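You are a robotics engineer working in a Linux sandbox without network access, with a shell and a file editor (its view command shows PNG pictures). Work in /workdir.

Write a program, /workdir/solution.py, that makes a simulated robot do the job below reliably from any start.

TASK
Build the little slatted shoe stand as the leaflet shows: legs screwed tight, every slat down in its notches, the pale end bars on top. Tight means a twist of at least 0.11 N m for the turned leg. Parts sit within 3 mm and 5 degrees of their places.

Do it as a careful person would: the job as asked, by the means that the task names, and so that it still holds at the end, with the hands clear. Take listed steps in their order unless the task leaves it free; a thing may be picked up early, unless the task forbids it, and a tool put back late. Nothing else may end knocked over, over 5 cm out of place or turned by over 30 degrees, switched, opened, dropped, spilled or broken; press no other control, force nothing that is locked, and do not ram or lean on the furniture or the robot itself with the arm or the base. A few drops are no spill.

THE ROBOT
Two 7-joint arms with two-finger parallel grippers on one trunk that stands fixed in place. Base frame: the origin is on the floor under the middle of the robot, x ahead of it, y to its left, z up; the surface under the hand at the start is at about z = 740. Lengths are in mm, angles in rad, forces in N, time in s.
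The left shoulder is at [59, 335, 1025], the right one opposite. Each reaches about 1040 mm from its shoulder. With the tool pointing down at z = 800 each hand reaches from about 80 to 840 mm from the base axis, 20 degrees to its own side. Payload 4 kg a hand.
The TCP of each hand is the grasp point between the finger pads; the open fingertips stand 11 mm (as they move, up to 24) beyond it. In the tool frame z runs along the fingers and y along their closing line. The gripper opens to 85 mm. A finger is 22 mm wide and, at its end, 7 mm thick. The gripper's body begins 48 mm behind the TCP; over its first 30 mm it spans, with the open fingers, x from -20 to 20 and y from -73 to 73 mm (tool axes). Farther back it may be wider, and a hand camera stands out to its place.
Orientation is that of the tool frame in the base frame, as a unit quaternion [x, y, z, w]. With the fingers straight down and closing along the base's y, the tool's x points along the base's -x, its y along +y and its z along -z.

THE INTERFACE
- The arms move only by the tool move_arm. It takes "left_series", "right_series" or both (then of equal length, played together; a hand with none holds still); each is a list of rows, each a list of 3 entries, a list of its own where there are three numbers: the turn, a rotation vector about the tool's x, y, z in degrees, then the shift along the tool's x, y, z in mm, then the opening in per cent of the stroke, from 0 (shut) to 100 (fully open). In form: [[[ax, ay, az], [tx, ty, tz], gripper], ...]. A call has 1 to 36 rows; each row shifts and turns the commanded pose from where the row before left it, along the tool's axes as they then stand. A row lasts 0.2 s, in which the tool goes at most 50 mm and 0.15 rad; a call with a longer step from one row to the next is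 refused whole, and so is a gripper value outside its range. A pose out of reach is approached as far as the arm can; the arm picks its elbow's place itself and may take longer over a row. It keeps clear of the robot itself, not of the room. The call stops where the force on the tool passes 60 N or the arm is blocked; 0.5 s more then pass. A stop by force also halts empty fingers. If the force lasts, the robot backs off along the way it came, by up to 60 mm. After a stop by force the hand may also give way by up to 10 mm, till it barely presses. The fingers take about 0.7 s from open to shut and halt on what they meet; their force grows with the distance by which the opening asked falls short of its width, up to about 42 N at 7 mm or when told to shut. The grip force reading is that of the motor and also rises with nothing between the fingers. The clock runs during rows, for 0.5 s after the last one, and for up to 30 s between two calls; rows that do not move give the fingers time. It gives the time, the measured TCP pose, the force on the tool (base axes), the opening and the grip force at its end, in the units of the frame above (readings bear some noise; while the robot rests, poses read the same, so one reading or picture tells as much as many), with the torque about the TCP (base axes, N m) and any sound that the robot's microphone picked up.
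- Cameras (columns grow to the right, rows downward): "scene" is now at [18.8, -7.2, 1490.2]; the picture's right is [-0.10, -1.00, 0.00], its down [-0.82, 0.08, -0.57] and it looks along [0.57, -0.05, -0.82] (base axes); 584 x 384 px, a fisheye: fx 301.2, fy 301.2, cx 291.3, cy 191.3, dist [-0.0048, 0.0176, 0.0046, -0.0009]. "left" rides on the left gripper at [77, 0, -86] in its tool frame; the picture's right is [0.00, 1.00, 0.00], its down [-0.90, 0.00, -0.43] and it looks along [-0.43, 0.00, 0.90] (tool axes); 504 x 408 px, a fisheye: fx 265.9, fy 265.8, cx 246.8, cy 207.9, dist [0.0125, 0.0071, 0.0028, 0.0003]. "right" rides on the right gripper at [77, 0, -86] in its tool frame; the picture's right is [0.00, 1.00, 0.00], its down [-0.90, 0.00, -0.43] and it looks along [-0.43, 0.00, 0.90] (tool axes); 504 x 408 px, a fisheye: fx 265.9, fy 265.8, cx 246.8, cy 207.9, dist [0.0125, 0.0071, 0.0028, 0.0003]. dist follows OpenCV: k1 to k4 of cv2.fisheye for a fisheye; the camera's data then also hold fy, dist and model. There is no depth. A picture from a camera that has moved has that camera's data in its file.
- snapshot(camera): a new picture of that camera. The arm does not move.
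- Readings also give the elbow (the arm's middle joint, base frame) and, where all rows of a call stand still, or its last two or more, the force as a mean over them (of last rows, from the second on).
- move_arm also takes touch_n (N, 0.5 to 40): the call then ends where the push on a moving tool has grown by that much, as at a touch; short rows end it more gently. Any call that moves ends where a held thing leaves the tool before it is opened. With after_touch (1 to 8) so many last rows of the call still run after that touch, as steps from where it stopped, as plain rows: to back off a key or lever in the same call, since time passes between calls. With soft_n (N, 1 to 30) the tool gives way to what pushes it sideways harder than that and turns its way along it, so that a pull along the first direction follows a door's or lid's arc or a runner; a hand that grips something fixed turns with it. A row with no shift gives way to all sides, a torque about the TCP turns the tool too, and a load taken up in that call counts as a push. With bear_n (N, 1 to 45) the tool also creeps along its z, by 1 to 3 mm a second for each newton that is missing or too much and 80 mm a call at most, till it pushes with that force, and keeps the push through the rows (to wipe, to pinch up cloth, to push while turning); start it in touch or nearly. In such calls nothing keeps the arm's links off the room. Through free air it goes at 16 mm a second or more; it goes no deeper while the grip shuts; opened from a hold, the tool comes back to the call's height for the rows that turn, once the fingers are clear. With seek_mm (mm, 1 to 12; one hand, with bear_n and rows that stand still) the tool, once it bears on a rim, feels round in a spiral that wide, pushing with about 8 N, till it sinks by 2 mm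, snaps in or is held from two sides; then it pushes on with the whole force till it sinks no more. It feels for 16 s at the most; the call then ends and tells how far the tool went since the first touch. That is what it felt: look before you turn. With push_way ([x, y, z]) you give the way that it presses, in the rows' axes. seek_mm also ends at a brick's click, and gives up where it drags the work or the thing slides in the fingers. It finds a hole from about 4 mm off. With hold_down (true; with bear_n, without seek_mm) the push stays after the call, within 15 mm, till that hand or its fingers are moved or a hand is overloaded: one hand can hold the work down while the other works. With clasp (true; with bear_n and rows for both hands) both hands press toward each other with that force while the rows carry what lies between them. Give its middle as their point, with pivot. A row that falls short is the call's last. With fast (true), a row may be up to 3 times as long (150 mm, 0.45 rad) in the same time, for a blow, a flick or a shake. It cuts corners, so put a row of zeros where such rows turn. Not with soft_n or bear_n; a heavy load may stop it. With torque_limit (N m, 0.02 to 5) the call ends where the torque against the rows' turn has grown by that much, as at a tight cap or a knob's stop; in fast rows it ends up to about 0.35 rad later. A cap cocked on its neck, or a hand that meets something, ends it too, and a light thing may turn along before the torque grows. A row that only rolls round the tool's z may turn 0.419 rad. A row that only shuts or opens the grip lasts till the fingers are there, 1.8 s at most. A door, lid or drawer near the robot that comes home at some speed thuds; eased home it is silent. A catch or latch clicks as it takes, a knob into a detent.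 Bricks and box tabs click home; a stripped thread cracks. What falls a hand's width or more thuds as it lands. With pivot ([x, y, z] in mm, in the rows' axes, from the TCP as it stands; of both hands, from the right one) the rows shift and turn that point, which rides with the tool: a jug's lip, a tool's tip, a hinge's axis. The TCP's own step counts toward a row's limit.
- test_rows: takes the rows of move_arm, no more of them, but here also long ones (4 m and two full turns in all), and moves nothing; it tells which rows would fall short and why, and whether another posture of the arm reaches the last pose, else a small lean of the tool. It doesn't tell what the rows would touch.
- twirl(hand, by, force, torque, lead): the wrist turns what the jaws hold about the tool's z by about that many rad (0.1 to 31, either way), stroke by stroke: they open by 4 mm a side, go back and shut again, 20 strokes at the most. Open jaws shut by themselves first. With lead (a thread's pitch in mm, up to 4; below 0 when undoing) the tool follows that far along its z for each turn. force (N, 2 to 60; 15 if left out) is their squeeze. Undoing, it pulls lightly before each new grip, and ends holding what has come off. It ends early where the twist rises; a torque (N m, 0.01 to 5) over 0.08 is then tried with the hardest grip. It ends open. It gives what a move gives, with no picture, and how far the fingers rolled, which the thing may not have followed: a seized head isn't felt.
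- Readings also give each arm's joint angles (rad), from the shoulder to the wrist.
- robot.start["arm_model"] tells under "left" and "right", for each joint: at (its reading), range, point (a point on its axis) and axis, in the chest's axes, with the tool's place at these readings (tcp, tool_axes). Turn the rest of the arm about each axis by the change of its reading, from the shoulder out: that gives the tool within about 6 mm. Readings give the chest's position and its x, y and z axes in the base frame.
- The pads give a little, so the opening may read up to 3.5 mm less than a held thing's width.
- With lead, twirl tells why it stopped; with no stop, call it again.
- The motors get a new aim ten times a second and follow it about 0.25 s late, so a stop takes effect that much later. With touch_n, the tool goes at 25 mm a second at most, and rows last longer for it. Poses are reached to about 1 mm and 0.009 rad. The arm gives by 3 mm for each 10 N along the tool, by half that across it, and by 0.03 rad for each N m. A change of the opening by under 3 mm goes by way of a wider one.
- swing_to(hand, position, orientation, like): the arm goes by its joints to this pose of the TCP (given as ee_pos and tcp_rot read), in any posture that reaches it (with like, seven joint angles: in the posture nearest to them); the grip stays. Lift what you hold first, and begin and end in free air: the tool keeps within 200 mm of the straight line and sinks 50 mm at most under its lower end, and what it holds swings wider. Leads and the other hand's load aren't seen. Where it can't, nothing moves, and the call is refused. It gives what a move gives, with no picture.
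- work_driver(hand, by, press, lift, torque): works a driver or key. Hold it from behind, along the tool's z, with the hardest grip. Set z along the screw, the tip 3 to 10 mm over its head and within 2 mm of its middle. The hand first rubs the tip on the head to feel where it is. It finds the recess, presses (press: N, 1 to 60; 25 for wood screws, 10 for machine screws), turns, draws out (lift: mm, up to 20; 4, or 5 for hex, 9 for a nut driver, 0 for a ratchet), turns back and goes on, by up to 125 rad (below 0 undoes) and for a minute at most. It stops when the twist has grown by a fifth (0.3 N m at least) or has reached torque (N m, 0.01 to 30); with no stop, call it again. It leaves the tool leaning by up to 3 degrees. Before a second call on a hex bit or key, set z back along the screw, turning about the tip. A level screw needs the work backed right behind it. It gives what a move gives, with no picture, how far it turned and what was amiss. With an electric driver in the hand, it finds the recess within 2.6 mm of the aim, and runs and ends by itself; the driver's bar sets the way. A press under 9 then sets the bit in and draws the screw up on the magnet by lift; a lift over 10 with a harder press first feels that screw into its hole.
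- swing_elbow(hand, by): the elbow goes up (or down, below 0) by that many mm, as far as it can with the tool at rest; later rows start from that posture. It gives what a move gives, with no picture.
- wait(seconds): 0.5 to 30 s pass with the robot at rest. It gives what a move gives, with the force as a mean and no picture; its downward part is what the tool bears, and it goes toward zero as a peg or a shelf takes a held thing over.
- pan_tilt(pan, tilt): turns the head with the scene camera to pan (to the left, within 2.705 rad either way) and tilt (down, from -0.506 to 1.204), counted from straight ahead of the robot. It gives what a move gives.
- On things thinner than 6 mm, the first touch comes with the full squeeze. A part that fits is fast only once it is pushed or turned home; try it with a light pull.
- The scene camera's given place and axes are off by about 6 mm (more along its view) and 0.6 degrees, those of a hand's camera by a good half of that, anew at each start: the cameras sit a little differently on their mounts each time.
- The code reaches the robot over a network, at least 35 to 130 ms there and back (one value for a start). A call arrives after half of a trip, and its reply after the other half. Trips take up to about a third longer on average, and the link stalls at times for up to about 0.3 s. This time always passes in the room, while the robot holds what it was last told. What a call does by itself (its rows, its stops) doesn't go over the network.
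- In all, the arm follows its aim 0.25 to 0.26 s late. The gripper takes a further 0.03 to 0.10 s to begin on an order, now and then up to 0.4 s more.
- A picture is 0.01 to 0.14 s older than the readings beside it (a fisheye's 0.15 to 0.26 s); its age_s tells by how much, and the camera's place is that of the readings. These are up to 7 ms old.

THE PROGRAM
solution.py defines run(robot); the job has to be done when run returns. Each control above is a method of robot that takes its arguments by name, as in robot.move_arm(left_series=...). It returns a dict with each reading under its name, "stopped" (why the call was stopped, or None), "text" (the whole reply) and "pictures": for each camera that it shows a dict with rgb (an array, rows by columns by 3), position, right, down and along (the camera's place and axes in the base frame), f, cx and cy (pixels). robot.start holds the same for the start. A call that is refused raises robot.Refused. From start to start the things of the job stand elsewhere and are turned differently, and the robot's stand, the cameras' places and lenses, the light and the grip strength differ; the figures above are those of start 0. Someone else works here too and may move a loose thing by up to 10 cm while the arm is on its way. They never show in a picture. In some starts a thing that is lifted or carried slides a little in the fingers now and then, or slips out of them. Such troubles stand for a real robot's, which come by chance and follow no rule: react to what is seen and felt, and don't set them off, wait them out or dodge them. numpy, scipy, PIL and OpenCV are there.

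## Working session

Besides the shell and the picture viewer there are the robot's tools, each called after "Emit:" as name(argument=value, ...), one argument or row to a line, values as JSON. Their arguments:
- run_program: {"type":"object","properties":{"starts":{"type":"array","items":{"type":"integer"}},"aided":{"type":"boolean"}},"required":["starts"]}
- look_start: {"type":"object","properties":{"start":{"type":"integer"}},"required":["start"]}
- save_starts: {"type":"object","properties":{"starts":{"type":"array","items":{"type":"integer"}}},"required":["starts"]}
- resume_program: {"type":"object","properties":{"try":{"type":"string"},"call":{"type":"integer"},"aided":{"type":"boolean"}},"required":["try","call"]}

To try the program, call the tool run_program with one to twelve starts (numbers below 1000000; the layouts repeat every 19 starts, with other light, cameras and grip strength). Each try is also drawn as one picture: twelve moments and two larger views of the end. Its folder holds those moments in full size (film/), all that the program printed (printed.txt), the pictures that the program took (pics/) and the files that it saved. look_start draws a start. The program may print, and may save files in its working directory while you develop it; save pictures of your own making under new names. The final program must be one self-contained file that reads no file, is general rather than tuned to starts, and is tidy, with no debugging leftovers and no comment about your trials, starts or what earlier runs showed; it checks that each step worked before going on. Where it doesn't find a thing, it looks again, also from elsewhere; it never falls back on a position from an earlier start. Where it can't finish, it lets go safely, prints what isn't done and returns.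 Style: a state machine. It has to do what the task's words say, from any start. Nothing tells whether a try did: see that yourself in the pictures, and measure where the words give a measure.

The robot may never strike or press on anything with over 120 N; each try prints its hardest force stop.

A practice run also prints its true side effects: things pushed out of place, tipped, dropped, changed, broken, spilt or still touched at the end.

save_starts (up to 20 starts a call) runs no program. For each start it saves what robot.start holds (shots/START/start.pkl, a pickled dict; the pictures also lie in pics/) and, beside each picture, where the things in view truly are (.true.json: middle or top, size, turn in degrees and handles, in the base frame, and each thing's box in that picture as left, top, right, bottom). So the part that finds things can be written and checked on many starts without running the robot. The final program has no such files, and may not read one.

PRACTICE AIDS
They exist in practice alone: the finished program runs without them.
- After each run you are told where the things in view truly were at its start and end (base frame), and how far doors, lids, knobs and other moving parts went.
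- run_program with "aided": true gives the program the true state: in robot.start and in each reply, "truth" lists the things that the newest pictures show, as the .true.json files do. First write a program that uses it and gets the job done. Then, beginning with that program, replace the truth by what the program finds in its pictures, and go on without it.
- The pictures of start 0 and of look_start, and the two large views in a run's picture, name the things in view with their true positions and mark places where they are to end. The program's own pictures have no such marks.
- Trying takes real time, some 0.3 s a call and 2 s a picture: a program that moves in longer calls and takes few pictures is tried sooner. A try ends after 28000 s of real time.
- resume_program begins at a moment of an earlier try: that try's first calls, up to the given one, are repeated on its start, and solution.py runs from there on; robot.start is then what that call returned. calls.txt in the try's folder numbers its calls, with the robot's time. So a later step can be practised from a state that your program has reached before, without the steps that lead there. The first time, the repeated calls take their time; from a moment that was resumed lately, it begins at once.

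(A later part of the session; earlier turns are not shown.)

```bash
cd /workdir; sed -n 420,510p src/f_builder.py; cat src/e_planner.py
```

```text
                self.plan = self.planner.plan_put_away(arm, self.plan.part.failures)
                if self.plan is None:
                    return State.FINISH
                return State.SET_DOWN
        return State.SURVEY

    def survey(self):
        views = [view for arm in self.arms_in_turn() for view in self.tour(arm, TABLE_VIEWS)]
        self.check_stand(views)
        self.find_parts(views)
        return State.CHOOSE

    def check_stand(self, views):
        """Measures the stand; parts that are no longer in their places count as missing."""
        scene = self.scene
        views = sorted(views, key=lambda view: norm(view.eye - scene.frame.middle))[:4]
        if not (scene.locate_stand(views) or scene.search_stand(views)):
            raise Mishap("the stand isn't found")
        for place in scene.exposed_places():
            if not (scene.still_seated(views, place) or scene.still_seated(self.look_over(scene.target(place)), place)):
                self.say(f"{place.name} is not in its place")
                place.seated = None
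        scene.claim_places(views)

    def inspect(self):
        self.check_stand([view for arm in self.arms_in_turn() for view in self.tour(arm, STAND_VIEWS)])
        return State.SURVEY if self.scene.open_places() else State.FINISH

    def finish(self):
        for arm in self.arms_in_turn() if self.scene else ():
            try:
                if arm.held:
                    arm.feel(shifted(arm.aim, z=MAT_Z - arm.aim[2, 3]), 3.0, 4.0)
                    self.let_go(arm)
                self.park(arm)
            except Mishap as mishap:
                self.say(f"finish: {mishap.args[0]}")
        undone = [place.name for place in self.scene.places if place.seated is None] if self.scene else ["everything"]
        self.say("not done: " + ", ".join(undone) if undone else "the shoe stand is built")


def clamped(shape, T):
    """A part's pose in the tool frame once the fingers have squared and centred it."""
    if shape is LEG:
        return T @ pose(yaw=np.arctan2(-T[1, 0] * np.copysign(1, T[1, 1]), abs(T[1, 1])))
    nearest = np.abs(T[1, :3]).argmax()
    axis = T[:3, nearest] * np.sign(T[1, nearest])
    T = from_twist(np.r_[0, 0, 0, np.cross(axis, (0, 1, 0))]) @ T
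    return shifted(T, y=-T[1, 3])


class Aim:
    """Where a place may truly be, counted from where it is seen; each miss rules out a patch."""

    STEP = 0.2
    PLAY = 1.1      # how far a part may be off and still go in

    def __init__(self):
        self.grid = np.stack(np.meshgrid(*2 * [np.arange(-20, 21) * self.STEP]), -1)
        distance = norm(self.grid, axis=-1)
        self.belief = np.exp(-0.5 * (distance / 0.5) ** 2) + 0.03 * np.exp(-0.5 * (distance / 1.5) ** 2)

    def best(self):
        chance = cv2.GaussianBlur(self.belief, (0, 0), 0.7 * self.PLAY / self.STEP, borderType=cv2.BORDER_CONSTANT)
        return self.grid[np.unravel_index(chance.argmax(), chance.shape)]

    def tried_at(self, offset):
        self.belief *= 0.05 + ramp(np.abs(self.grid - offset).max(-1), self.PLAY - 0.4, self.PLAY + 0.3)


def parking_pose(arm):
    return pointing(450, arm.side * 600, 1070, arm.side * 150)


def turned_about(T, centre, yaw):
    return turned(centre, yaw) @ inverse(centre) @ T


PARTS = (SLAT, LEG, RAIL, BAR)


def run(robot):
    Builder(robot).run()
# --------------------------------------------------------------------------------------- planning

LOOK_HEIGHT = 70.0      # of the tool over a grasp, for the last look at the part
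HOVER = 9.0             # of a part over the rim of its place
RELEASE = 5.0           # by which the fingers open to let go


# A slat's way into its notches, where the walls guide it. Each stage tells how far the slat's lowest corner is
# moved toward its end and toward its side, and by how many degrees the slat is pitched and rolled about it.
ENTRY = [(-3.0, -2.2, 2.2, 13),     # one end rests on its notch's floor, the other on the rim
         (1.5, -2.2, 2.2, 13),      # slid against the notch's back
         (2.0, -2.2, 0, 13),        # the other end is down too
         (1.2, 1.0, 0, 9.5),        # slid against the notches' sides
         (1.2, 1.5, 0, 6),
         (1.0, 1.0, 0, 0)]          # flat


def entering(target, stage, end, side):
    """A slat's pose at a stage of its entry; end and side are the signs of its lowest corner."""
    along, across, pitch, roll = stage
    corner = SLAT.half * (end, side, -1)
    tilt = pose(end * along, side * across, 0, 0, end * deg(pitch), -side * deg(roll))
    return target @ pose(*corner) @ tilt @ pose(*-corner)


def leg_grasps(toppled):
    """At its shoulder, from where it can be stood up and screwed on; a lying leg also round its belly."""
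    grasps = []
    for yaw, lean in itertools.product(range(0, 360, 180 if toppled else 30), (0, 15, -15, 30, -30, 45, -45, 55, -55)):
        tip = pose(0, 0, LEG_SHOULDER - 10, deg(yaw)) @ DOWN @ pose(pitch=deg(lean))
        grasps.append((tip @ pose(z=-14 if abs(lean) < 40 else -19), abs(lean) / 15))
    for yaw, lean in itertools.product((0, 180) if toppled else (), (90, -90, 70, -70, 110, -110, 125, -125)):
        grasps.append((pose(0, 0, 65, deg(yaw)) @ DOWN @ pose(pitch=deg(lean)) @ pose(z=-17), abs(abs(lean) - 90) / 15))
    return grasps


def stick_grasps(shape, attitude):
    """Across a slat, rail or bar: at several places, leans and depths."""
    grasps, half = [], np.abs(attitude[:3, :3] @ shape.half)
    spread, above = (22.0, 7.0) if shape is RAIL else (12.0, 3.0)
    for yaw, lean, offset, rise in itertools.product((0, 180), range(-30, 31, 10), range(-3, 4), (0, 2.5, 5, 9, 13)):
        tip = above + rise + 11 * np.sin(deg(abs(lean))) - half[2]
        if tip < half[2] - 3:
            tool = inverse(attitude) @ pose(offset * spread, 0, tip, deg(yaw)) @ DOWN @ pose(pitch=deg(lean))
            tool = tool @ pose(z=-24)
            sees_end_face = shape is SLAT and abs(apply(tool, CAMERA)[0]) > half[0]
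            grasps.append((tool, abs(lean) / 12 + abs(offset) ** 1.3 * 0.7 + rise / 1.5 + 1.5 * sees_end_face))
    return grasps


def grasps_of(part):
    """Tool poses on a part, counted from the part, and a cost for each."""
    grasps = leg_grasps(part.toppled) if part.shape is LEG else stick_grasps(part.shape, part.attitude)
    return np.array([tool for tool, _ in grasps]), np.array([cost for _, cost in grasps])


def like_turns(shape, T):
    """The turns about the vertical after which a part at this pose fills the same place."""
    return [0.0] if Thing(shape, T).toppled else shape.turns


@dataclass
class Plan:
    arm: Arm
    part: Thing
    grasp: np.ndarray       # the tool's pose, counted from the part
    opening: float
    target: np.ndarray      # the part's pose at its place or at a free spot
    turn: float             # about the vertical, to the one of its like poses that the part takes there
    place: Place            # None at a free spot


@dataclass
class Drag:
    arm: Arm
    part: Thing
    tool: np.ndarray        # with the shut fingertips on the part
    shift: np.ndarray


class Planner:
    """Chooses parts, hands and grasps, and finds ways over the table."""

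    def __init__(self, scene, arms):
        self.scene, self.arms = scene, arms
        self.known = {}     # what has been worked out for parts and their grasps, while the scene stays the same

    def gap(self, tool, width, but=None):
        """The least room that the hand has at this pose."""
        skin = apply(tool, hand_skin(round(width)))
        skin = skin[skin[:, 2] < MAT_Z + 10]
        room = (skin[:, 2] - self.scene.ground(skin)).min(initial=10.0) + 1.0
        if room < 0:
            return room
        points = self.scene.cloud(but, apply(tool, (0, 0, -130)), 240)
        points = apply(inverse(tool), points[points[:, 2] > tool[2, 3] - 50])
        distances = box_distance(points[(np.abs(points[:, :2]) < (115, 83)).all(1)], hand_boxes(width))
        distances[:, 4:] -= 3.0     # all but the fingers' ends keep further off
        return min(room, distances.min(initial=np.inf))

    def opening(self, tool, part, spares=(22, 14, 9, 6)):
        """The widest opening that leaves room round the fingers on a part, and its cost."""
        if self.gap(tool, part.grip_width, part) > 2.0:
            for rank, spare in enumerate(spares):
                if self.gap(tool, part.grip_width + spare, part) > min(spare / 3, 3.0):
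                    return part.grip_width + spare, 0.7 * rank
        return None, np.inf

    def way_out(self, part):
        if part not in self.known:
            self.known[part] = self.scene.way_out(part) if part in self.scene.loose else np.zeros(3)
        return self.known[part]

    def pick_opening(self, part, index, tool):
        """The same for one of the part's grasps, if the way down to it is free too."""
        if (part, index) not in self.known:
            opening, cost = self.opening(tool, part)
            out = self.way_out(part)
            way = [((0, 0, 35), opening), ((0, 0, LOOK_HEIGHT), STROKE), ((0, 0, 2 * LOOK_HEIGHT), STROKE),
                   (out, part.grip_width)]
            free = opening and out is not None and all(self.gap(shifted(tool, *at), width, part) > 0 for at, width in way)
            self.known[part, index] = (opening, cost) if free else (None, np.inf)
        return self.known[part, index]

    def entry_side(self, arm, target, grasp):
        """The side toward which a slat is best rolled on its entry; None if the hand can do neither."""
        costs = {}
        for side in (-1, 1):
            first = np.array([entering(target, ENTRY[0], end, side) @ grasp for end in (-1, 1)])
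            strain = arm.strain(shifted(first, z=NOTCH_DEPTH + HOVER)).max()
            gap = self.gap(shifted(entering(target, ENTRY[3], 1, side) @ grasp, z=1.5), 2 * SLAT.half[1])
            if strain < np.inf and gap > -0.5:
                costs[side] = strain - 2 * min(gap, 3.0)
        return min(costs, key=costs.get, default=None)

    def pick_costs(self, part, arm):
        """The part's grasps and what each costs this arm, with a little chance in it once a grasp has failed."""
        grasps, costs = grasps_of(part)
        picks = part.pose @ grasps
        costs = costs + arm.strain(picks) + part.failures * np.random.default_rng(part.failures).uniform(1, 3, len(costs))
        costs += 3 * ramp(arm.stretch(shifted(picks, z=220)), EASY_REACH, FULL_REACH + 15)   # to clear the stand
        return grasps, np.where(arm.stretch(shifted(picks, z=LOOK_HEIGHT)) < FULL_REACH - 4, costs, np.inf)

    def options(self, parts, goals, active):
        """All plans that are within reach, each with its cost and the number of its grasp, the cheapest first."""
        options = []
        for part, arm in itertools.product(parts, self.arms):
            grasps, costs = self.pick_costs(part, arm)
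            for target, place in goals:
                for turn in like_turns(part.shape, target):
                    puts = shifted(turned(target, turn) @ grasps, z=HOVER + (place.depth if place else 0))
                    total = costs + arm.strain(puts) + (arm is not active) + norm(part.middle[:2] - target[:2, 3]) / 150
                    total += np.abs(arm.roll_joint(puts) - arm.roll_joint(part.pose @ grasps)) / 2
                    if place and part.shape is LEG:     # it is screwed on with the tool on its axis
                        total[grasps[:, 2, 2] > -0.999] = np.inf
                    options += [(total[i], i, Plan(arm, part, grasps[i], None, target, turn, place))
                                for i in np.flatnonzero(total < np.inf)]
        return sorted(options, key=lambda option: option[0])

    def can_put(self, plan):
        grasp = pose(yaw=plan.turn) @ plan.grasp
        if self.opening(turned(plan.target, plan.turn) @ plan.grasp, plan.part, (RELEASE,))[0] is None:
            return False
        return not (plan.place and plan.part.shape is SLAT) or bool(self.entry_side(plan.arm, plan.target, grasp))

    def plan(self, parts, goals, active=None):
        """The cheapest way to bring one of the parts to one of the goals, each a pose and its place or None."""
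        best, limit, misfits = None, np.inf, 0
        for cost, index, plan in self.options(parts, goals, active):
            if cost >= limit or misfits > 300:
                break
            plan.opening, extra = self.pick_opening(plan.part, index, plan.part.pose @ plan.grasp)
            if cost + extra < limit:
                if self.can_put(plan):
                    best, limit = plan, cost + extra
                else:
                    misfits += 1
        return best

    def can_take(self, part, spare=6, but=None, tries=None):
        """Whether some hand reaches the part and has room to grasp it."""
        grasps, costs = grasps_of(part)[0], np.min([self.pick_costs(part, arm)[1] for arm in self.arms], axis=0)
        picks = (part.pose @ grasps[i] for i in np.argsort(costs)[:tries] if costs[i] < np.inf)
        return any(self.gap(pick, part.grip_width + spare, but or part) > min(spare / 3, 4.0) for pick in picks)

    def free_spots(self, part, near, attitude=np.eye(4)):
        """Poses on the mat with room all round for this part, the nearest to a place first."""
        scene, chart, shape = self.scene, self.scene.chart(5.0), part.shape
        taken = scene.heights(chart, scene.things(part), 30.0) > 0
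        yaws = (90, 0) if shape in (SLAT, BAR) else (0,) if shape is LEG and attitude[2, 2] > 0.5 else (0, 90, 180, 270)
        spots = []
        for x, y, yaw in itertools.product(range(-420, 421, 30), range(-240, 261, 25), yaws):
            spot = scene.laid(shape, scene.mat.pose @ pose(x, y, 0, deg(yaw)) @ attitude, np.inf)
            points = apply(spot, shape.skin[::3])
            if any(norm(spot[:2, 3] - point[:2]) < 70 for point in scene.blocked):
                continue
            if not taken[chart.cells(points)].any() and scene.ground(points, -8.0).min() == MAT_Z:
                spots.append(spot)
        return sorted(spots, key=lambda spot: norm(spot[:2, 3] - near[:2]))

    def tipped(self, part, spot):
        """The pose at a spot from which a part that lies on its side falls a quarter turn toward upright."""
        turns = part.quarter_turns
        half = part.shape.half[[2, 1] if turns % 2 else [1, 2]]
        roll = -turns * np.pi / 2 + np.sign(turns) * (np.arctan2(*half) + deg(12))
        return self.scene.laid(part.shape, spot @ pose(roll=roll), np.inf)

    def before_stand(self):
        return self.scene.frame.middle[:2] * (1, 0.5) - (170, 0)

    def plan_tidying(self, strays, active):
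        """Takes away one of the parts that have fallen on the stand or on other parts, the highest first."""
        for part in sorted(strays, key=lambda each: 30 * each.failures - each.middle[2]):
            found = part.failures < 4 and self.plan_relay(part, self.before_stand(), [], active)
            if found:
                return found
        return None

    def plan_building(self, parts, goals, active):
        """Brings one of the parts to one of the goals, or else a step nearer to that."""
        found = self.plan([part for part in parts if not (part.quarter_turns or part.toppled)], goals, active)
        for part in sorted(parts, key=lambda each: norm(each.middle - self.scene.frame.middle) + 200 * each.failures):
            near = part.middle if part.quarter_turns else self.before_stand()
            found = found or self.plan_relay(part, near, goals, active)
        return found

    def plan_relay(self, part, near, goals, active):
        """Moves a part to a free spot, from which it can be brought to one of the goals or turned further upright."""
        if self.way_out(part) is None or not self.can_take(part):
            return None
        spots = self.free_spots(part, near)[:120:3]
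        for spot in spots:
            found = self.plan([part], [(self.tipped(part, spot) if part.quarter_turns else spot, None)], active)
            if found and (part.quarter_turns or not goals or self.plan([Thing(part.shape, spot)], goals)):
                return found
        if part.toppled or part.quarter_turns:      # it has to lie in another place or direction first
            ends = [(spot if part.toppled else self.tipped(part, spot), None) for spot in spots[::4]]
            for spot in self.free_spots(part, near, part.attitude)[:200:3]:
                found = self.plan([Thing(part.shape, spot)], ends) and self.plan([part], [(spot, None)], active)
                if found:
                    return found
        return None

    def plan_clearing(self, parts, active):
        """Moves away one of the parts that lie so near the stand that it would come to stand in the hand's way."""
        scene, ahead = self.scene, Planner(self.scene.finished(), self.arms)
        for part in parts:
            if scene.from_stand(part) < 100 and not part.quarter_turns and not ahead.can_take(part, 30, tries=25):
                spots = (spot for spot in self.free_spots(part, part.middle)
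                         if ahead.can_take(Thing(part.shape, spot), 30, tries=25))
                found = self.plan([part], [(spot, None) for spot in itertools.islice(spots, 8)], active)
                if found:
                    return found
        return None

    def plan_put_away(self, arm, failures):
        """Finds a free spot for the part that the hand holds, however it holds it."""
        part, grasp = Thing(arm.held.shape, arm.tool @ arm.held.pose, failures), inverse(arm.held.pose)
        untilted = Thing(part.shape, DOWN @ arm.held.pose).attitude
        for attitude in (np.eye(4), untilted):
            for spot in self.free_spots(part, part.middle, attitude):
                tools = {turn: turned(spot, turn) @ grasp for turn in like_turns(part.shape, spot)}
                turn = min(tools, key=lambda each: arm.strain(shifted(tools[each], z=HOVER)))
                if arm.strain(shifted(tools[turn], z=HOVER)) < np.inf and self.gap(tools[turn], arm.width + RELEASE) > 0:
                    return Plan(arm, part, grasp, arm.width + RELEASE, spot, turn, None)
        return None

    def plan_drag(self, parts):
        """Finds how to draw a part that is hemmed in, under the shut fingertips, to where a hand can take it."""
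        scene = self.scene
        parts = [part for part in parts if part.shape is not LEG or part.toppled]
        for length, part, angle in itertools.product((20, 35, 55, 80, 120), parts, range(0, 360, 30)):
            shift = length * unit(pose(yaw=deg(angle))[:3, :3] @ part.axis * (1, 1, 0))
            moved = part.moved(shift)
            if scene.ground(moved.middle, -25.0) < TABLE_Z or overlap(moved, scene.leaflet) > 0:
                continue
            if scene.clash(part, np.linspace(0.1, 1, 6)[:, None] * shift) > 0.004 or not self.can_take(moved, 14, part, 60):
                continue
            found = scene.way_out(moved, part) is not None and self.drag_by(part, shift)
            if found:
                return found
        return None

    def drag_by(self, part, shift):
        """Where and how a hand can press on a part to draw it by this shift."""
        length, drags = part.shape.half.max(), []
        for arm, yaw, share in itertools.product(self.arms, range(0, 360, 45), (0, 0.4, -0.4, 0.8, -0.8)):
            x, y, z = part.middle + share * length * part.axis
            tool = pointing(x, y, z + part.rest_height + fingertip(0), yaw)
            drags.append((arm.strain(shifted(tool, z=30)) + arm.strain(shifted(tool, *shift)) + 5 * abs(share),
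                          Drag(arm, part, tool, shift)))
        return next((drag for cost, drag in sorted(drags, key=lambda each: each[0]) if cost < np.inf and all(
            self.gap(shifted(drag.tool, *(share * shift)), 0, part) > 1 for share in (0, 0.5, 1))), None)

    def frame_shift(self, leeway):
        """The least shift of the frame that brings all studs within easy reach, as far as there is room."""
        scene = self.scene
        tools = np.array([scene.frame.pose @ pose(x, y, BLOCK_TOP + LEG_SHOULDER + 25) @ DOWN for x, y in STUDS])
        points = np.vstack([thing.skin for thing in (scene.leaflet, *scene.loose)])
        points = points[box_distance(apply(inverse(scene.frame.pose), points), FOOTPRINT)[:, 0] < leeway + 10]

        def gap(shift):
            local = apply(inverse(shifted(scene.frame.pose, *shift)), points)
            return box_distance(local, FOOTPRINT).min(initial=np.inf)

        def cost(shift):
            worst = np.min([arm.stretch(shifted(tools, *shift)) for arm in self.arms], axis=0).max()
            return max(worst - (EASY_REACH - 4), 0) + 0.01 * norm(shift)

        least = min(gap((0, 0)), 8.0)
        shifts = [shift for shift in itertools.product(range(-40, 1, 4), range(-40, 41, 4))
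                  if norm(shift) <= leeway and min(gap(shift), gap(np.array(shift) / 2)) >= least]
        return np.array(min(shifts, key=cost), float)

    def ways(self, arm, goal, floor):
        """Ways on which the hand and its part clear all things, the roomiest first, each with its margin."""
        scene, chart = self.scene, self.scene.chart(5.0)
        points = hand_skin(round(max(arm.width, arm.opening)))
        if arm.held:
            points = np.vstack([points, arm.held.skin])
        legs = [thing for thing in scene.loose if thing.shape is LEG and not thing.toppled]
        straight = [arm.aim, *arm.between(arm.aim, goal, 35.0, 0.135)]
        bow = np.sin(np.linspace(0, np.pi, len(straight)))[:, None] * unit(arm.shoulder[:2] - goal[:2, 3])
        for round_legs, margin, over in ((110, 25, 20), (40, 20, 15), (10, 8, 8)):
            heights = np.maximum(scene.heights(chart, scene.things(), margin), scene.heights(chart, legs, round_legs))
            heights = np.maximum(heights, max(floor, MAT_Z))
            for detour in (0, 80, 160):
                poses = np.array([shifted(tool, *(detour * way)) for tool, way in zip(straight, bow)])
                clouds = [apply(tool, points) for tool in poses]
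                z = poses[:, 2, 3] + [max((heights[chart.cells(each)] + over - each[:, 2]).max(), 0) for each in clouds]
                z = np.max([z, np.r_[z[1:], z[-1]], np.r_[z[0], z[:-1]]], axis=0)
                poses[:, 2, 3] = np.minimum(np.maximum.accumulate(z), np.maximum.accumulate(z[::-1])[::-1])
                yield poses, margin

    def route(self, arm, goal, floor=0.0):
        """Poses that lift the hand over all things and bring it straight down to the goal, as far as it reaches."""
        reach, too_far = max(FULL_REACH - 3, arm.stretch(arm.aim) + 1, arm.stretch(goal) + 1), []
        for poses, margin in self.ways(arm, goal, floor):
            if arm.stretch(poses).max() < reach:
                return [*poses, goal]
            too_far.append((arm.stretch(poses).max() - reach - margin / 2, poses))
        excess, poses = min(too_far, key=lambda way: way[0])
        if excess > 0 and not floor:
            raise Mishap(f"the {arm.name} arm has no free way to its goal")
        poses = [*arm.between(arm.aim, poses[0], 20.0, 0.1), *poses[1:], *arm.between(poses[-1], goal, 20.0, 0.1)]
        return [arm.within_reach(tool, reach) for tool in poses]
```

```bash
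cd /workdir; cat src/c_scene.py
```

```text
# ------------------------------------------------------------------------------------------ scene

@dataclass(eq=False)
class Place:
    """Where a part belongs, counted from the frame."""
    name: str
    shape: Shape
    pose: np.ndarray
    depth: float                # how far the part sinks from where it could catch on a rim
    seated: np.ndarray = None   # the pose in which the part was seen there


def leaflet_steps():
    shoulder = BLOCK_TOP + LEG_SHOULDER
    dowel = LEG_LENGTH - LEG_SHOULDER
    across = np.pi / 2
    return [
        [Place(f"lower slat {i + 1}", SLAT, pose(x, 0, 7 - NOTCH_DEPTH, across), NOTCH_DEPTH)
         for i, x in enumerate(LOWER_NOTCHES)],
        [Place(f"leg {i + 1}", LEG, pose(x, y, BLOCK_TOP), STUD_TOP - BLOCK_TOP) for i, (x, y) in enumerate(STUDS)],
        [Place(f"rail {i + 1}", RAIL, pose(0, y, shoulder + 11, np.pi * (y > 0)), dowel)
         for i, y in enumerate((STUD_Y, -STUD_Y))],
        [Place(f"upper slat {i + 1}", SLAT, pose(x, 0, shoulder + 22 + 7 - NOTCH_DEPTH, across), NOTCH_DEPTH)
         for i, x in enumerate(UPPER_NOTCHES)],
        [Place(f"end bar {i + 1}", BAR, pose(x, 0, shoulder + 22 + 6.5, across), dowel - 22)
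         for i, x in enumerate((-STUD_X, STUD_X))]]


def tidied(shape, T):
    """Of the poses that look the same, the one with z most upward; a lying leg gets its x upward."""
    if shape is LEG:
        return T @ pose(yaw=np.arctan2(T[2, 1], T[2, 0]) if tilt_of(T) > deg(20) else -yaw_of(T))
    return T @ pose(roll=np.pi) if shape is not RAIL and T[2, 2] < 0 else T


def overlap(one, other):
    """The share of a thing that lies well inside another."""
    if norm(one.middle - other.middle) > norm(one.shape.half) + norm(other.shape.half):
        return 0.0
    points = apply(inverse(other.pose) @ one.pose, np.vstack([one.shape.skin, one.shape.core]))
    return (box_distance(points, other.shape.bulk).min(1) < -2.5).mean()


class Scene:
    """What is known of the table: the furniture, the stand so far and the loose parts."""

    def __init__(self, frame, mat):
        self.frame, self.mat, self.leaflet = Thing(FRAME, frame), Thing(MAT, mat), Thing(LEAFLET, mat)
        self.steps = leaflet_steps()
        self.places = [place for step in self.steps for place in step]
        self.loose = []
        self.suspects = []      # parts that the last search may have seen, each with its merit
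        self.blocked = []       # points of the mat where a part could not be set down

    def built(self, *shapes):
        return [Thing(place.shape, self.frame.pose @ place.seated) for place in self.places
                if place.seated is not None and (place.shape in shapes or not shapes)]

    def finished(self):
        """The table as it will be in the end."""
        scene = Scene(self.frame.pose, self.mat.pose)
        for place in scene.places:
            place.seated = place.pose
        return scene

    def things(self, *but):
        return [thing for thing in (self.frame, self.leaflet, *self.built(), *self.loose) if thing not in but]

    def open_places(self):
        """The places still empty in the first step of the leaflet that isn't done."""
        empty = ([place for place in step if place.seated is None] for step in self.steps)
        return next((places for places in empty if places), [])

    def missing(self, shape):
        needed = sum(place.shape is shape and place.seated is None for place in self.places)
        return needed - sum(thing.shape is shape for thing in self.loose)

    def all_found(self, held=None):
        return sum(self.missing(shape) for shape in PARTS) <= (held is not None)

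    def ceiling(self):
        """The height that things may reach whose places aren't known: a standing leg, or a part on the stand."""
        return self.frame.pose[2, 3] + LEG_LENGTH + 22 if self.built(LEG) else MAT_Z + LEG_LENGTH

    def ground(self, points, margin=2.0):
        """The height of the mat or the table under these points; before the table's edge it is lower."""
        local = apply(inverse(self.mat.pose), points)
        on_mat = (np.abs(local[..., :2]) < MAT.half[:2] + margin).all(-1)
        return np.where(on_mat, MAT_Z, np.where(local[..., 1] < TABLE_TOP[1, 1] + RIM + margin, TABLE_Z, TABLE_Z - 20))

    def from_stand(self, part):
        """How far a part lies outside the room that the stand takes up."""
        return box_distance(apply(inverse(self.frame.pose), part.skin), FOOTPRINT).min()

    def astray(self, part):
        """Whether a part lies in the stand or on other things, with one end or altogether."""
        raised = part.middle[2] - part.rest_height > MAT_Z + 4
        return (raised or self.from_stand(part) < -10) and not self.on_stud(part)

    def clash(self, part, shifts, but=None):
        """By how much a part gets into other things when it is moved by any of these shifts."""
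        others = [thing for thing in self.things(part, but, self.leaflet)
                  if norm((thing.middle - part.middle)[:2]) < norm(thing.shape.half) + norm(part.shape.half) + 120]
        return max(max(overlap(part.moved(shift), other) for shift in shifts) - overlap(part, other)
                   for other in others) if others else 0.0

    def way_out(self, part, but=None):
        """The least shift after which nothing keeps a part from being lifted; None if there is none."""
        across = unit(np.cross(part.axis, (0, 0, 1)))
        ways = [way for way in (part.axis, -part.axis, across, -across) if way[2] > -0.05]
        shifts = [np.zeros(3)] + [length * way for length in (15, 30, 45, 60) for way in ways]
        for allowed, shift in itertools.product((0.004, 0.03), shifts):
            if self.clash(part, [shift / 2, *(shift + (0, 0, z) for z in range(0, 200, 10))], but) <= allowed:
                return shift
        return None

    def chart(self, cell):
        corners = apply(self.mat.pose, box_skin([TABLE_TOP], 1e4))[:, :2]
        return Chart(corners.min(0) - 30, corners.max(0) + 30, cell)

    def cloud(self, but, near, radius):
        """The points on all things that lie within the radius of a place."""
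        clouds = [thing.skin for thing in self.things(but)
                  if norm(thing.middle - near) < radius + norm(thing.shape.half)]
        points = np.vstack([np.zeros((0, 3)), *clouds])
        return points[norm(points - near, axis=1) < radius]

    def heights(self, chart, things, margin):
        """A map of the things' heights, spread by the margin."""
        image = np.zeros(chart.grid.shape[:2], np.float32)
        for thing in things:
            points = thing.skin
            np.maximum.at(image, chart.cells(points), points[:, 2])
        size = 2 * int(np.ceil(margin / chart.cell)) + 1
        return cv2.dilate(image, cv2.getStructuringElement(cv2.MORPH_ELLIPSE, (size, size)))

    # Measuring the stand

    def target(self, place):
        """The pose that a part has to take; an upper slat goes where the rails' notches are seen to be."""
        T, rails = self.frame.pose @ place.pose, self.built(RAIL)
        if place.shape is RAIL:         # a little outward on its dowels, which leaves the slats more room
            return T @ pose(y=-0.4)
        if place.shape is SLAT and len(rails) == 2:
            near, far = (apply(rail.pose, (side * place.pose[0, 3], 0, 0)) for side, rail in zip((-1, 1), rails))
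            return pose(*(near + far)[:2] / 2, T[2, 3], np.arctan2(*(near - far)[1::-1]))
        return T

    def locate_stand(self, views, in_front=()):
        """Fits the frame with its legs and rails; tells whether it was found."""
        riders = [Thing(place.shape, place.seated) for place in self.places
                  if place.seated is not None and place.shape in (LEG, RAIL)]
        others = [*in_front, *self.built(SLAT, BAR), *self.loose]
        for shift, turn, passes in ((3, 1, FINE), (10, 4, (("rgb", 12), *WIDE))):
            found = fit(views, FRAME, self.frame.pose, slack((shift, shift, 0.01), (0.01, 0.01, turn)), others, passes, riders)
            if found.good(0.6, 25):
                self.frame.pose = found.pose
                return True
        return False

    def search_stand(self, views):
        """Looks for the stand farther from where it was; tells whether it was found."""
        before = self.frame.pose
        chart = Chart(before[:2, 3] - 330, before[:2, 3] + 330, 3.0)
        image = chart.hull(views, [view.clear for view in views], "red", before[2, 3])
        for x, y, yaw in chart.matches(image, STAND_TEMPLATE, 0.4, 4):
            self.frame.pose = pose(x, y, before[2, 3], yaw + np.pi * (np.cos(yaw - yaw_of(before)) < 0))
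            if self.locate_stand(views):
                return True
        self.frame.pose = before
        return False

    def locate_built(self, views, place, freedom, in_front=()):
        """Fits the part at a place, beginning where it was last seen or else where it belongs."""
        seated, place.seated = place.seated, None
        others = [*in_front, *self.things()]
        place.seated = seated
        guess = self.target(place) if seated is None else self.frame.pose @ seated
        return fit(views, place.shape, guess, freedom, others, FINE)

    def locate_rails(self, views, in_front):
        """Follows the rails, which have a little play on their dowels."""
        for place in self.places:
            if place.shape is RAIL and place.seated is not None:
                found = self.locate_built(views, place, slack((0.7, 0.7, 0.3), (0.3, 0.1, 0.3)), in_front)
                if found.good(0.6, 60):
                    self.seat(place, found.pose)

    def seat(self, place, T):
        """Records a part at its place if this pose is near enough to it."""
        error = to_twist(inverse(self.frame.pose @ place.pose) @ T)
        if norm(error[:2]) > 2.4 or abs(error[2]) > 3.0 or norm(error[3:]) > deg(4):
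            return False
        place.seated = place.pose if place.shape is LEG else place.pose @ pose(*error[:2], yaw=error[5])
        return True

    def exposed_places(self):
        """The filled places on which no later part has been put, or over which none lies."""
        first = 3 if any(place.seated is not None for place in self.steps[3]) else 2 if self.built(RAIL) else 0
        return [place for step in self.steps[first:] for place in step if place.seated is not None]

    def still_seated(self, views, place):
        """Only a clear view of the place counts against the part."""
        found = self.locate_built(views, place, SEATED[place.shape is LEG])
        if found.good(0.75, 120) and place.shape is not LEG:
            return self.seat(place, found.pose)
        return found.count < 120 or found.score > 0.3

    def on_stud(self, thing):
        """The open place on whose stud this leg stands, if any."""
        return next((place for place in self.open_places() if place.shape is thing.shape is LEG
                     and norm((thing.pose - self.target(place))[:3, 3]) < 9 and tilt_of(thing.pose) < deg(10)), None)

    def claim_places(self, views):
        """Looks for parts that lie at open places. A leg there still counts as loose, until it is tight."""
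        for place in self.open_places():
            lying = [thing for thing in self.loose if norm(thing.middle - apply(self.target(place), place.shape.centre)) < 9]
            others = [thing for thing in self.things() if thing not in lying]
            found = fit(views, place.shape, self.target(place), SEATED[place.shape is LEG], others, FINE)
            if found.good(0.65, 60) and (place.shape is LEG or self.seat(place, found.pose)):
                self.loose = [thing for thing in self.loose if thing not in lying]
                if place.shape is LEG:
                    self.loose.append(Thing(LEG, found.pose, sum(thing.failures for thing in lying)))

    # Finding the loose parts

    def measure(self, views, thing, guesses, freedom, passes=COARSE):
        """Fits a part in the few views that show most of it from near by."""
        others = self.things(thing)
        points = apply(guesses[0], thing.shape.edges[::5, :3])

        def worth(view):
            seen = view.shows(view.project(points)) & ~view.hidden(points, others)
            return seen.mean() / norm(view.eye - points.mean(0)) ** 2

        chosen = sorted(views, key=worth, reverse=True)[:4]
        fits = [fit(chosen, thing.shape, guess, freedom, others, passes) for guess in guesses]
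        top = max(each.score for each in fits)
        return max((self.rested(chosen, thing.shape, each, others) for each in fits if each.score >= top - 0.1),
                   key=lambda each: each.score)

    def rested(self, views, shape, found, others):
        """Fits again with the part flat, if it lies nearly so and its middle is over the highest ground under it."""
        T = found.pose
        points = apply(T, shape.skin)
        ground, level = self.ground(points, -2.0), self.ground(apply(T, shape.centre), -2.0)
        axis = np.eye(3)[np.abs(T[2, :3]).argmax()]
        up = axis * np.sign(T[2, :3])
        if not found.good(0.4):
            return found
        if ground.max() > level or points[:, 2].min() > level + 5 or T[2, :3] @ up < 0.97:
            sunk = np.clip((ground - points[:, 2]).max() - 0.5, 0, 3)
            return Fit(shifted(T, z=sunk), found.score, found.count)
        T = T @ from_twist(np.r_[0, 0, 0, np.cross(up, T[2, :3])])
        T = shifted(T, z=level - apply(T, shape.skin)[:, 2].min())
        return fit(views, shape, T, slack(2.05 - 2 * axis, 0.05 + 2 * axis), others, FINE)

    def suspect(self, views, shape, guesses, freedom, passes=COARSE):
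        """Fits a part that may lie at one of these guesses. A plain case is taken at once, a doubtful one noted."""
        thing = Thing(shape, guesses[0])
        if self.missing(shape) <= 0 or any(overlap(thing, other) > 0.3 for other in self.things()):
            return
        found = self.measure(views, thing, guesses, freedom, passes)
        if found.good(0.5) and not found.good(0.85):
            thing.pose = found.pose
            slid = [thing.moved(shift * thing.axis).pose for shift in (0, -12, -6, 6, 12)]
            found = max(found, self.measure(views, thing, slid, freedom / 2, WIDE[1:]), key=lambda each: each.score)
        thing.pose = tidied(shape, found.pose)
        if found.good(0.5, 50) and thing.skin[:, 2].min() > TABLE_Z - 4:
            self.suspects.append((found.score - self.objections(views, thing), thing))
            self.adopt(0.8)

    def adopt(self, least):
        """Takes the suspects with at least this merit into the scene, the best first, as far as they have room."""
        for merit, thing in sorted(self.suspects, key=lambda suspect: -suspect[0]):
            if merit >= least and self.missing(thing.shape) > 0:
                if all(overlap(thing, other) < 0.06 for other in self.things()):
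                    self.loose.append(thing)

    def objections(self, views, thing):
        """What speaks against a part: that the views show another colour there or no table, or that it floats."""
        core, others, rim = apply(thing.pose, thing.shape.core), self.things(thing), self.rim()
        wrong, outside = [], []
        for view in views:
            pixels = view.project(core)
            pixels = pixels[view.shows(pixels) & ~view.hidden(core, others)]
            if len(pixels):
                wrong += list(sample(view.maps[thing.shape.colour], pixels) < 0.4)
                outside += list(sample(view.region(rim).astype(np.float32), pixels) < 0.5)
        usual = 0.08 if thing.shape in (LEG, BAR) else 0.01
        if not wrong:
            return 1.0
        return 1.5 * max(np.mean(wrong) - usual, 0) + max(np.mean(outside) - 0.35, 0) + 0.15 * self.floats(thing)

    def floats(self, thing):
        """Whether a part lacks anything to rest on, on one side of its middle or the other."""
        points = thing.skin
        room = points[:, 2] - self.ground(points)
        for other in self.things(thing):
            room = np.minimum(room, box_distance(apply(inverse(other.pose), points), other.shape.bulk).min(1))
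        places = (points[room < 4] - thing.middle)[:, :2] @ thing.axis[:2]
        return not places.min(initial=np.inf) < 10 or not places.max(initial=-np.inf) > -10

    def rim(self):
        corners = [(*TABLE_TOP[ends, [0, 1]], TABLE_Z - MAT_Z) for ends in ([0, 0], [1, 0], [1, 1], [0, 1])]
        return apply(self.mat.pose, np.vstack(polygon(corners, 40)[::-1])[:, :3])

    def masks(self, views, colour=None):
        """For each view, the part of it that shows the table inside its rim and nothing known (of this colour)."""
        known = [thing for thing in self.things() if colour is None or thing.shape.colour in (colour, None)]
        return [view.shadow(known) & view.region(self.rim()) for view in views]

    def find_standing_legs(self, views, chart):
        masks = self.masks(views)
        image = known_mean([chart.hull(views, masks, "red", MAT_Z + z, 2) for z in (20, 40, 60, 80)], 2)
        for x, y, _ in chart.matches(image * self.on_table(chart), POST_TEMPLATE, 0.3, 14, turns=1):
            guess = pose(x, y, self.ground((x, y, 0)))
            self.suspect(views, LEG, [guess], slack((8, 8, 4), (2, 2, 0.01)))

    def find_lying(self, views, chart, shape, length, width, attitudes, floor):
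        fuse = chart.mean if shape is BAR else chart.hull
        image = fuse(views, self.masks(views), shape.colour, MAT_Z + 5)
        for x, y, yaw in chart.matches(image, stick_template(length, width), floor, self.missing(shape) + 6):
            guesses = [self.laid(shape, pose(x, y, 0, yaw) @ attitude @ pose(*-shape.centre)) for attitude in attitudes]
            self.suspect(views, shape, guesses, slack(6, (12, 4, 5)) if shape is not LEG else slack(8, (5, 5, 0.01)))

    def find_fallen(self, views, shape):
        """Looks for a part in any pose, also on other things, by the colour that they don't account for."""
        chart = self.chart(5.0)
        levels = np.arange(TABLE_Z + 5, TABLE_Z + 250, chart.cell)
        masks = self.masks(views, shape.colour)
        hull = np.array([chart.hull(views, masks, shape.colour, z, 2) for z in levels])
        space = Space(chart, levels, np.nan_to_num(3 * hull - 2) * self.on_table(chart))
        for middle, axis in space.sticks(LEG_SHOULDER if shape is LEG else 2 * shape.half[0], self.missing(shape) + 2):
            aligned = pose(*middle, np.arctan2(axis[1], axis[0]), -np.arcsin(axis[2]))
            guesses = [aligned @ pose(x) @ attitude for x in (0, -14, 14) for attitude in FALLEN[shape]]
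            self.suspect(views, shape, guesses, slack(8, (5, 5, 0.01) if shape is LEG else (15, 5, 5)))

    def find_on_stand(self, views, shape):
        """Looks for a part that lies about level on the stand, by the edges that the stand doesn't account for."""
        middle = self.frame.middle
        chart = Chart(middle[:2] - 280, middle[:2] + 280, 2.0)
        views = sorted(views, key=lambda view: norm(view.eye - middle))[:12]
        masks = [view.off_edges([thing for thing in self.things(self.leaflet) if self.from_stand(thing) < 100])
                 for view in views]
        length, width, height = (LEG_SHOULDER, 28, 14) if shape is LEG else 2 * shape.half
        decks = {round(thing.skin[:, 2].max()) for thing in self.built()} | {round(self.frame.pose[2, 3])}
        for z in decks:
            image = chart.mean(views, masks, "edge", z + height)
            image *= np.abs(apply(inverse(self.frame.pose), np.dstack([chart.grid, image]))[..., 1]) < 130
            for x, y, yaw in chart.matches(image, outline_template(length, width), 0.15, 3):
                level = pose(x, y, z + (height if shape is LEG else height / 2), yaw)
                guesses = [level @ attitude for attitude in FALLEN[shape] if shape is LEG or abs(attitude[2, 2]) > 0.9]
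                self.suspect(views, shape, guesses, slack(5, (4, 4, 0.01) if shape is LEG else (10, 4, 4)), WIDE)

    def find_at_places(self, views):
        """Looks for parts that lie askew at open places."""
        for place in self.open_places():
            if place.shape is not LEG:
                guesses = [shifted(self.target(place), z=z) @ pose(roll=deg(roll))
                           for z, roll in ((5, 0), (3, 12), (3, -12), (place.depth, 0))]
                self.suspect(views, place.shape, guesses, slack(4, (8, 4, 3)), WIDE)

    def find_strays(self, views):
        """Looks in all ways for the parts that don't simply lie on the table, and takes the likeliest."""
        self.find_at_places(views)
        for shape, search in itertools.product(PARTS, (self.find_fallen, self.find_on_stand)):
            if self.missing(shape) > 0:
                search(views, shape)
        self.adopt(0.66)

    def on_table(self, chart):
        local = apply(inverse(self.mat.pose), np.dstack([chart.grid, chart.grid[..., 0] * 0]))
        return ((local > TABLE_TOP[0]) & (local < TABLE_TOP[1])).all(-1)

    def laid(self, shape, T, margin=2.0):
        """The pose moved up or down until the part rests at the ground's mean height."""
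        points = apply(T, shape.skin)
        return shifted(T, z=self.ground(points, margin).mean() - points[:, 2].min())

    def refresh(self, view, part):
        """Measures a part from near by; tells whether it and the things round it are still there."""
        found = self.measure([view], part, [part.pose], STILL[part.shape is LEG], COARSE[1:])
        if not found.good(0.6):
            return False
        part.pose = found.pose
        if part.shape is SLAT and tilt_of(part.pose) < deg(5):      # its rounded edges each show as two
            part.pose = fit([view], SLAT, part.pose, slack((1, 1, 0.01), (0.01, 0.01, 1)), self.things(part), OUTLINE).pose
        return True

    def settle(self, view, part):
        """Takes a part that has just been set down back into the scene; a tipped one has fallen over."""
        T, shape = part.pose, part.shape
        guesses = [T]
        if shape is not LEG and abs(T[2, 1]) > 0.3:
            roll = np.arctan2(T[2, 1], T[2, 2])
            flat = T @ pose(roll=np.trunc(roll / (np.pi / 2)) * np.pi / 2 - roll)
            guesses = [self.laid(shape, shifted(flat, *(shift * unit(T[:2, 1])))) for shift in (-16, -8, 0, 8, 16)]
        found = self.measure([view], part, guesses, slack(5, (3, 3, 0.01 if shape is LEG else 5)))
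        if found.good(0.6):
            part.pose = tidied(shape, found.pose)
            self.loose.append(part)
        return found.good(0.6)

    def find_parts(self, views):
        """Checks the parts known so far against new views, and looks for all others."""
        for thing in list(self.loose):
            found = self.measure(views, thing, [thing.pose], STILL[thing.shape is LEG], FINE)
            thing.pose = tidied(thing.shape, found.pose)
            if not found.good(0.55, 50):
                self.loose.remove(thing)
        chart, self.suspects = self.chart(2.0), []
        if self.missing(LEG) > 0:
            self.find_standing_legs(views, chart)
        for shape, length, width, attitudes, floor in LYING:
            if self.missing(shape) > 0:
                self.find_lying(views, chart, shape, length, width, attitudes, floor)
        self.adopt(0.72)


def attitudes(yaws, rolls, pitch=0):
    return [pose(yaw=deg(yaw), pitch=deg(pitch), roll=deg(roll)) for yaw in yaws for roll in rolls]


SEATED = {False: slack(2.0, (1.5, 1.5, 1.5)), True: slack((1, 1, 3), (0.5, 0.5, 0.01))}
STILL = {False: slack(2.5, (3, 1.5, 2)), True: slack(2.5, (1.5, 1.5, 0.01))}
LYING = [(RAIL, 334, 30, attitudes((0, 180), (0, 15, -15)), 0.55),
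         (SLAT, 133, 26, attitudes((0,), (0, 25, -25, 90)), 0.5),
         (BAR, 154, 28, attitudes((0,), (0, 25, -25, 90)), 0.3),
         (LEG, 117, 26, [turn @ pose(21) @ pose(pitch=np.pi / 2) for turn in attitudes((0, 180), (0,))], 0.5),
         (RAIL, 334, 24, attitudes((0, 180), (90, -90, 180)), 0.5),
         (SLAT, 133, 16, attitudes((0,), (90, 0, 25, -25)), 0.35)]
FALLEN = {SLAT: attitudes((0,), (0, 35, -35, 90)), BAR: attitudes((0,), (0, 35, -35, 90)),
          RAIL: attitudes((0, 180), (0, 45, -45, 90, -90, 135, -135, 180)),
          LEG: [turn @ pose(pitch=np.pi / 2) @ pose(z=-LEG_SHOULDER / 2) for turn in attitudes((0, 180), (0,))]}


def find_mat(views, near):
    chart = Chart(near[:2] - (500, 750), near[:2] + (500, 750), 6.0)
    image = chart.mean(views, [view.clear for view in views], "table", TABLE_Z)
    guesses = [pose(x, y, MAT_Z, yaw) for x, y, yaw in chart.matches(image, MAT_TEMPLATE, 0.2, 1, turns=36)]
    guesses.append(pose(near[0], near[1], MAT_Z, np.pi / 2))
    passes = [("colour", reach) for reach in (30, 20, 10, 5, 3)]
    fits = [fit(views, MAT, guess, slack((40, 40, 0.01), (0.01, 0.01, 4)), passes=passes) for guess in guesses]
    return max(fits, key=lambda each: each.score)
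```

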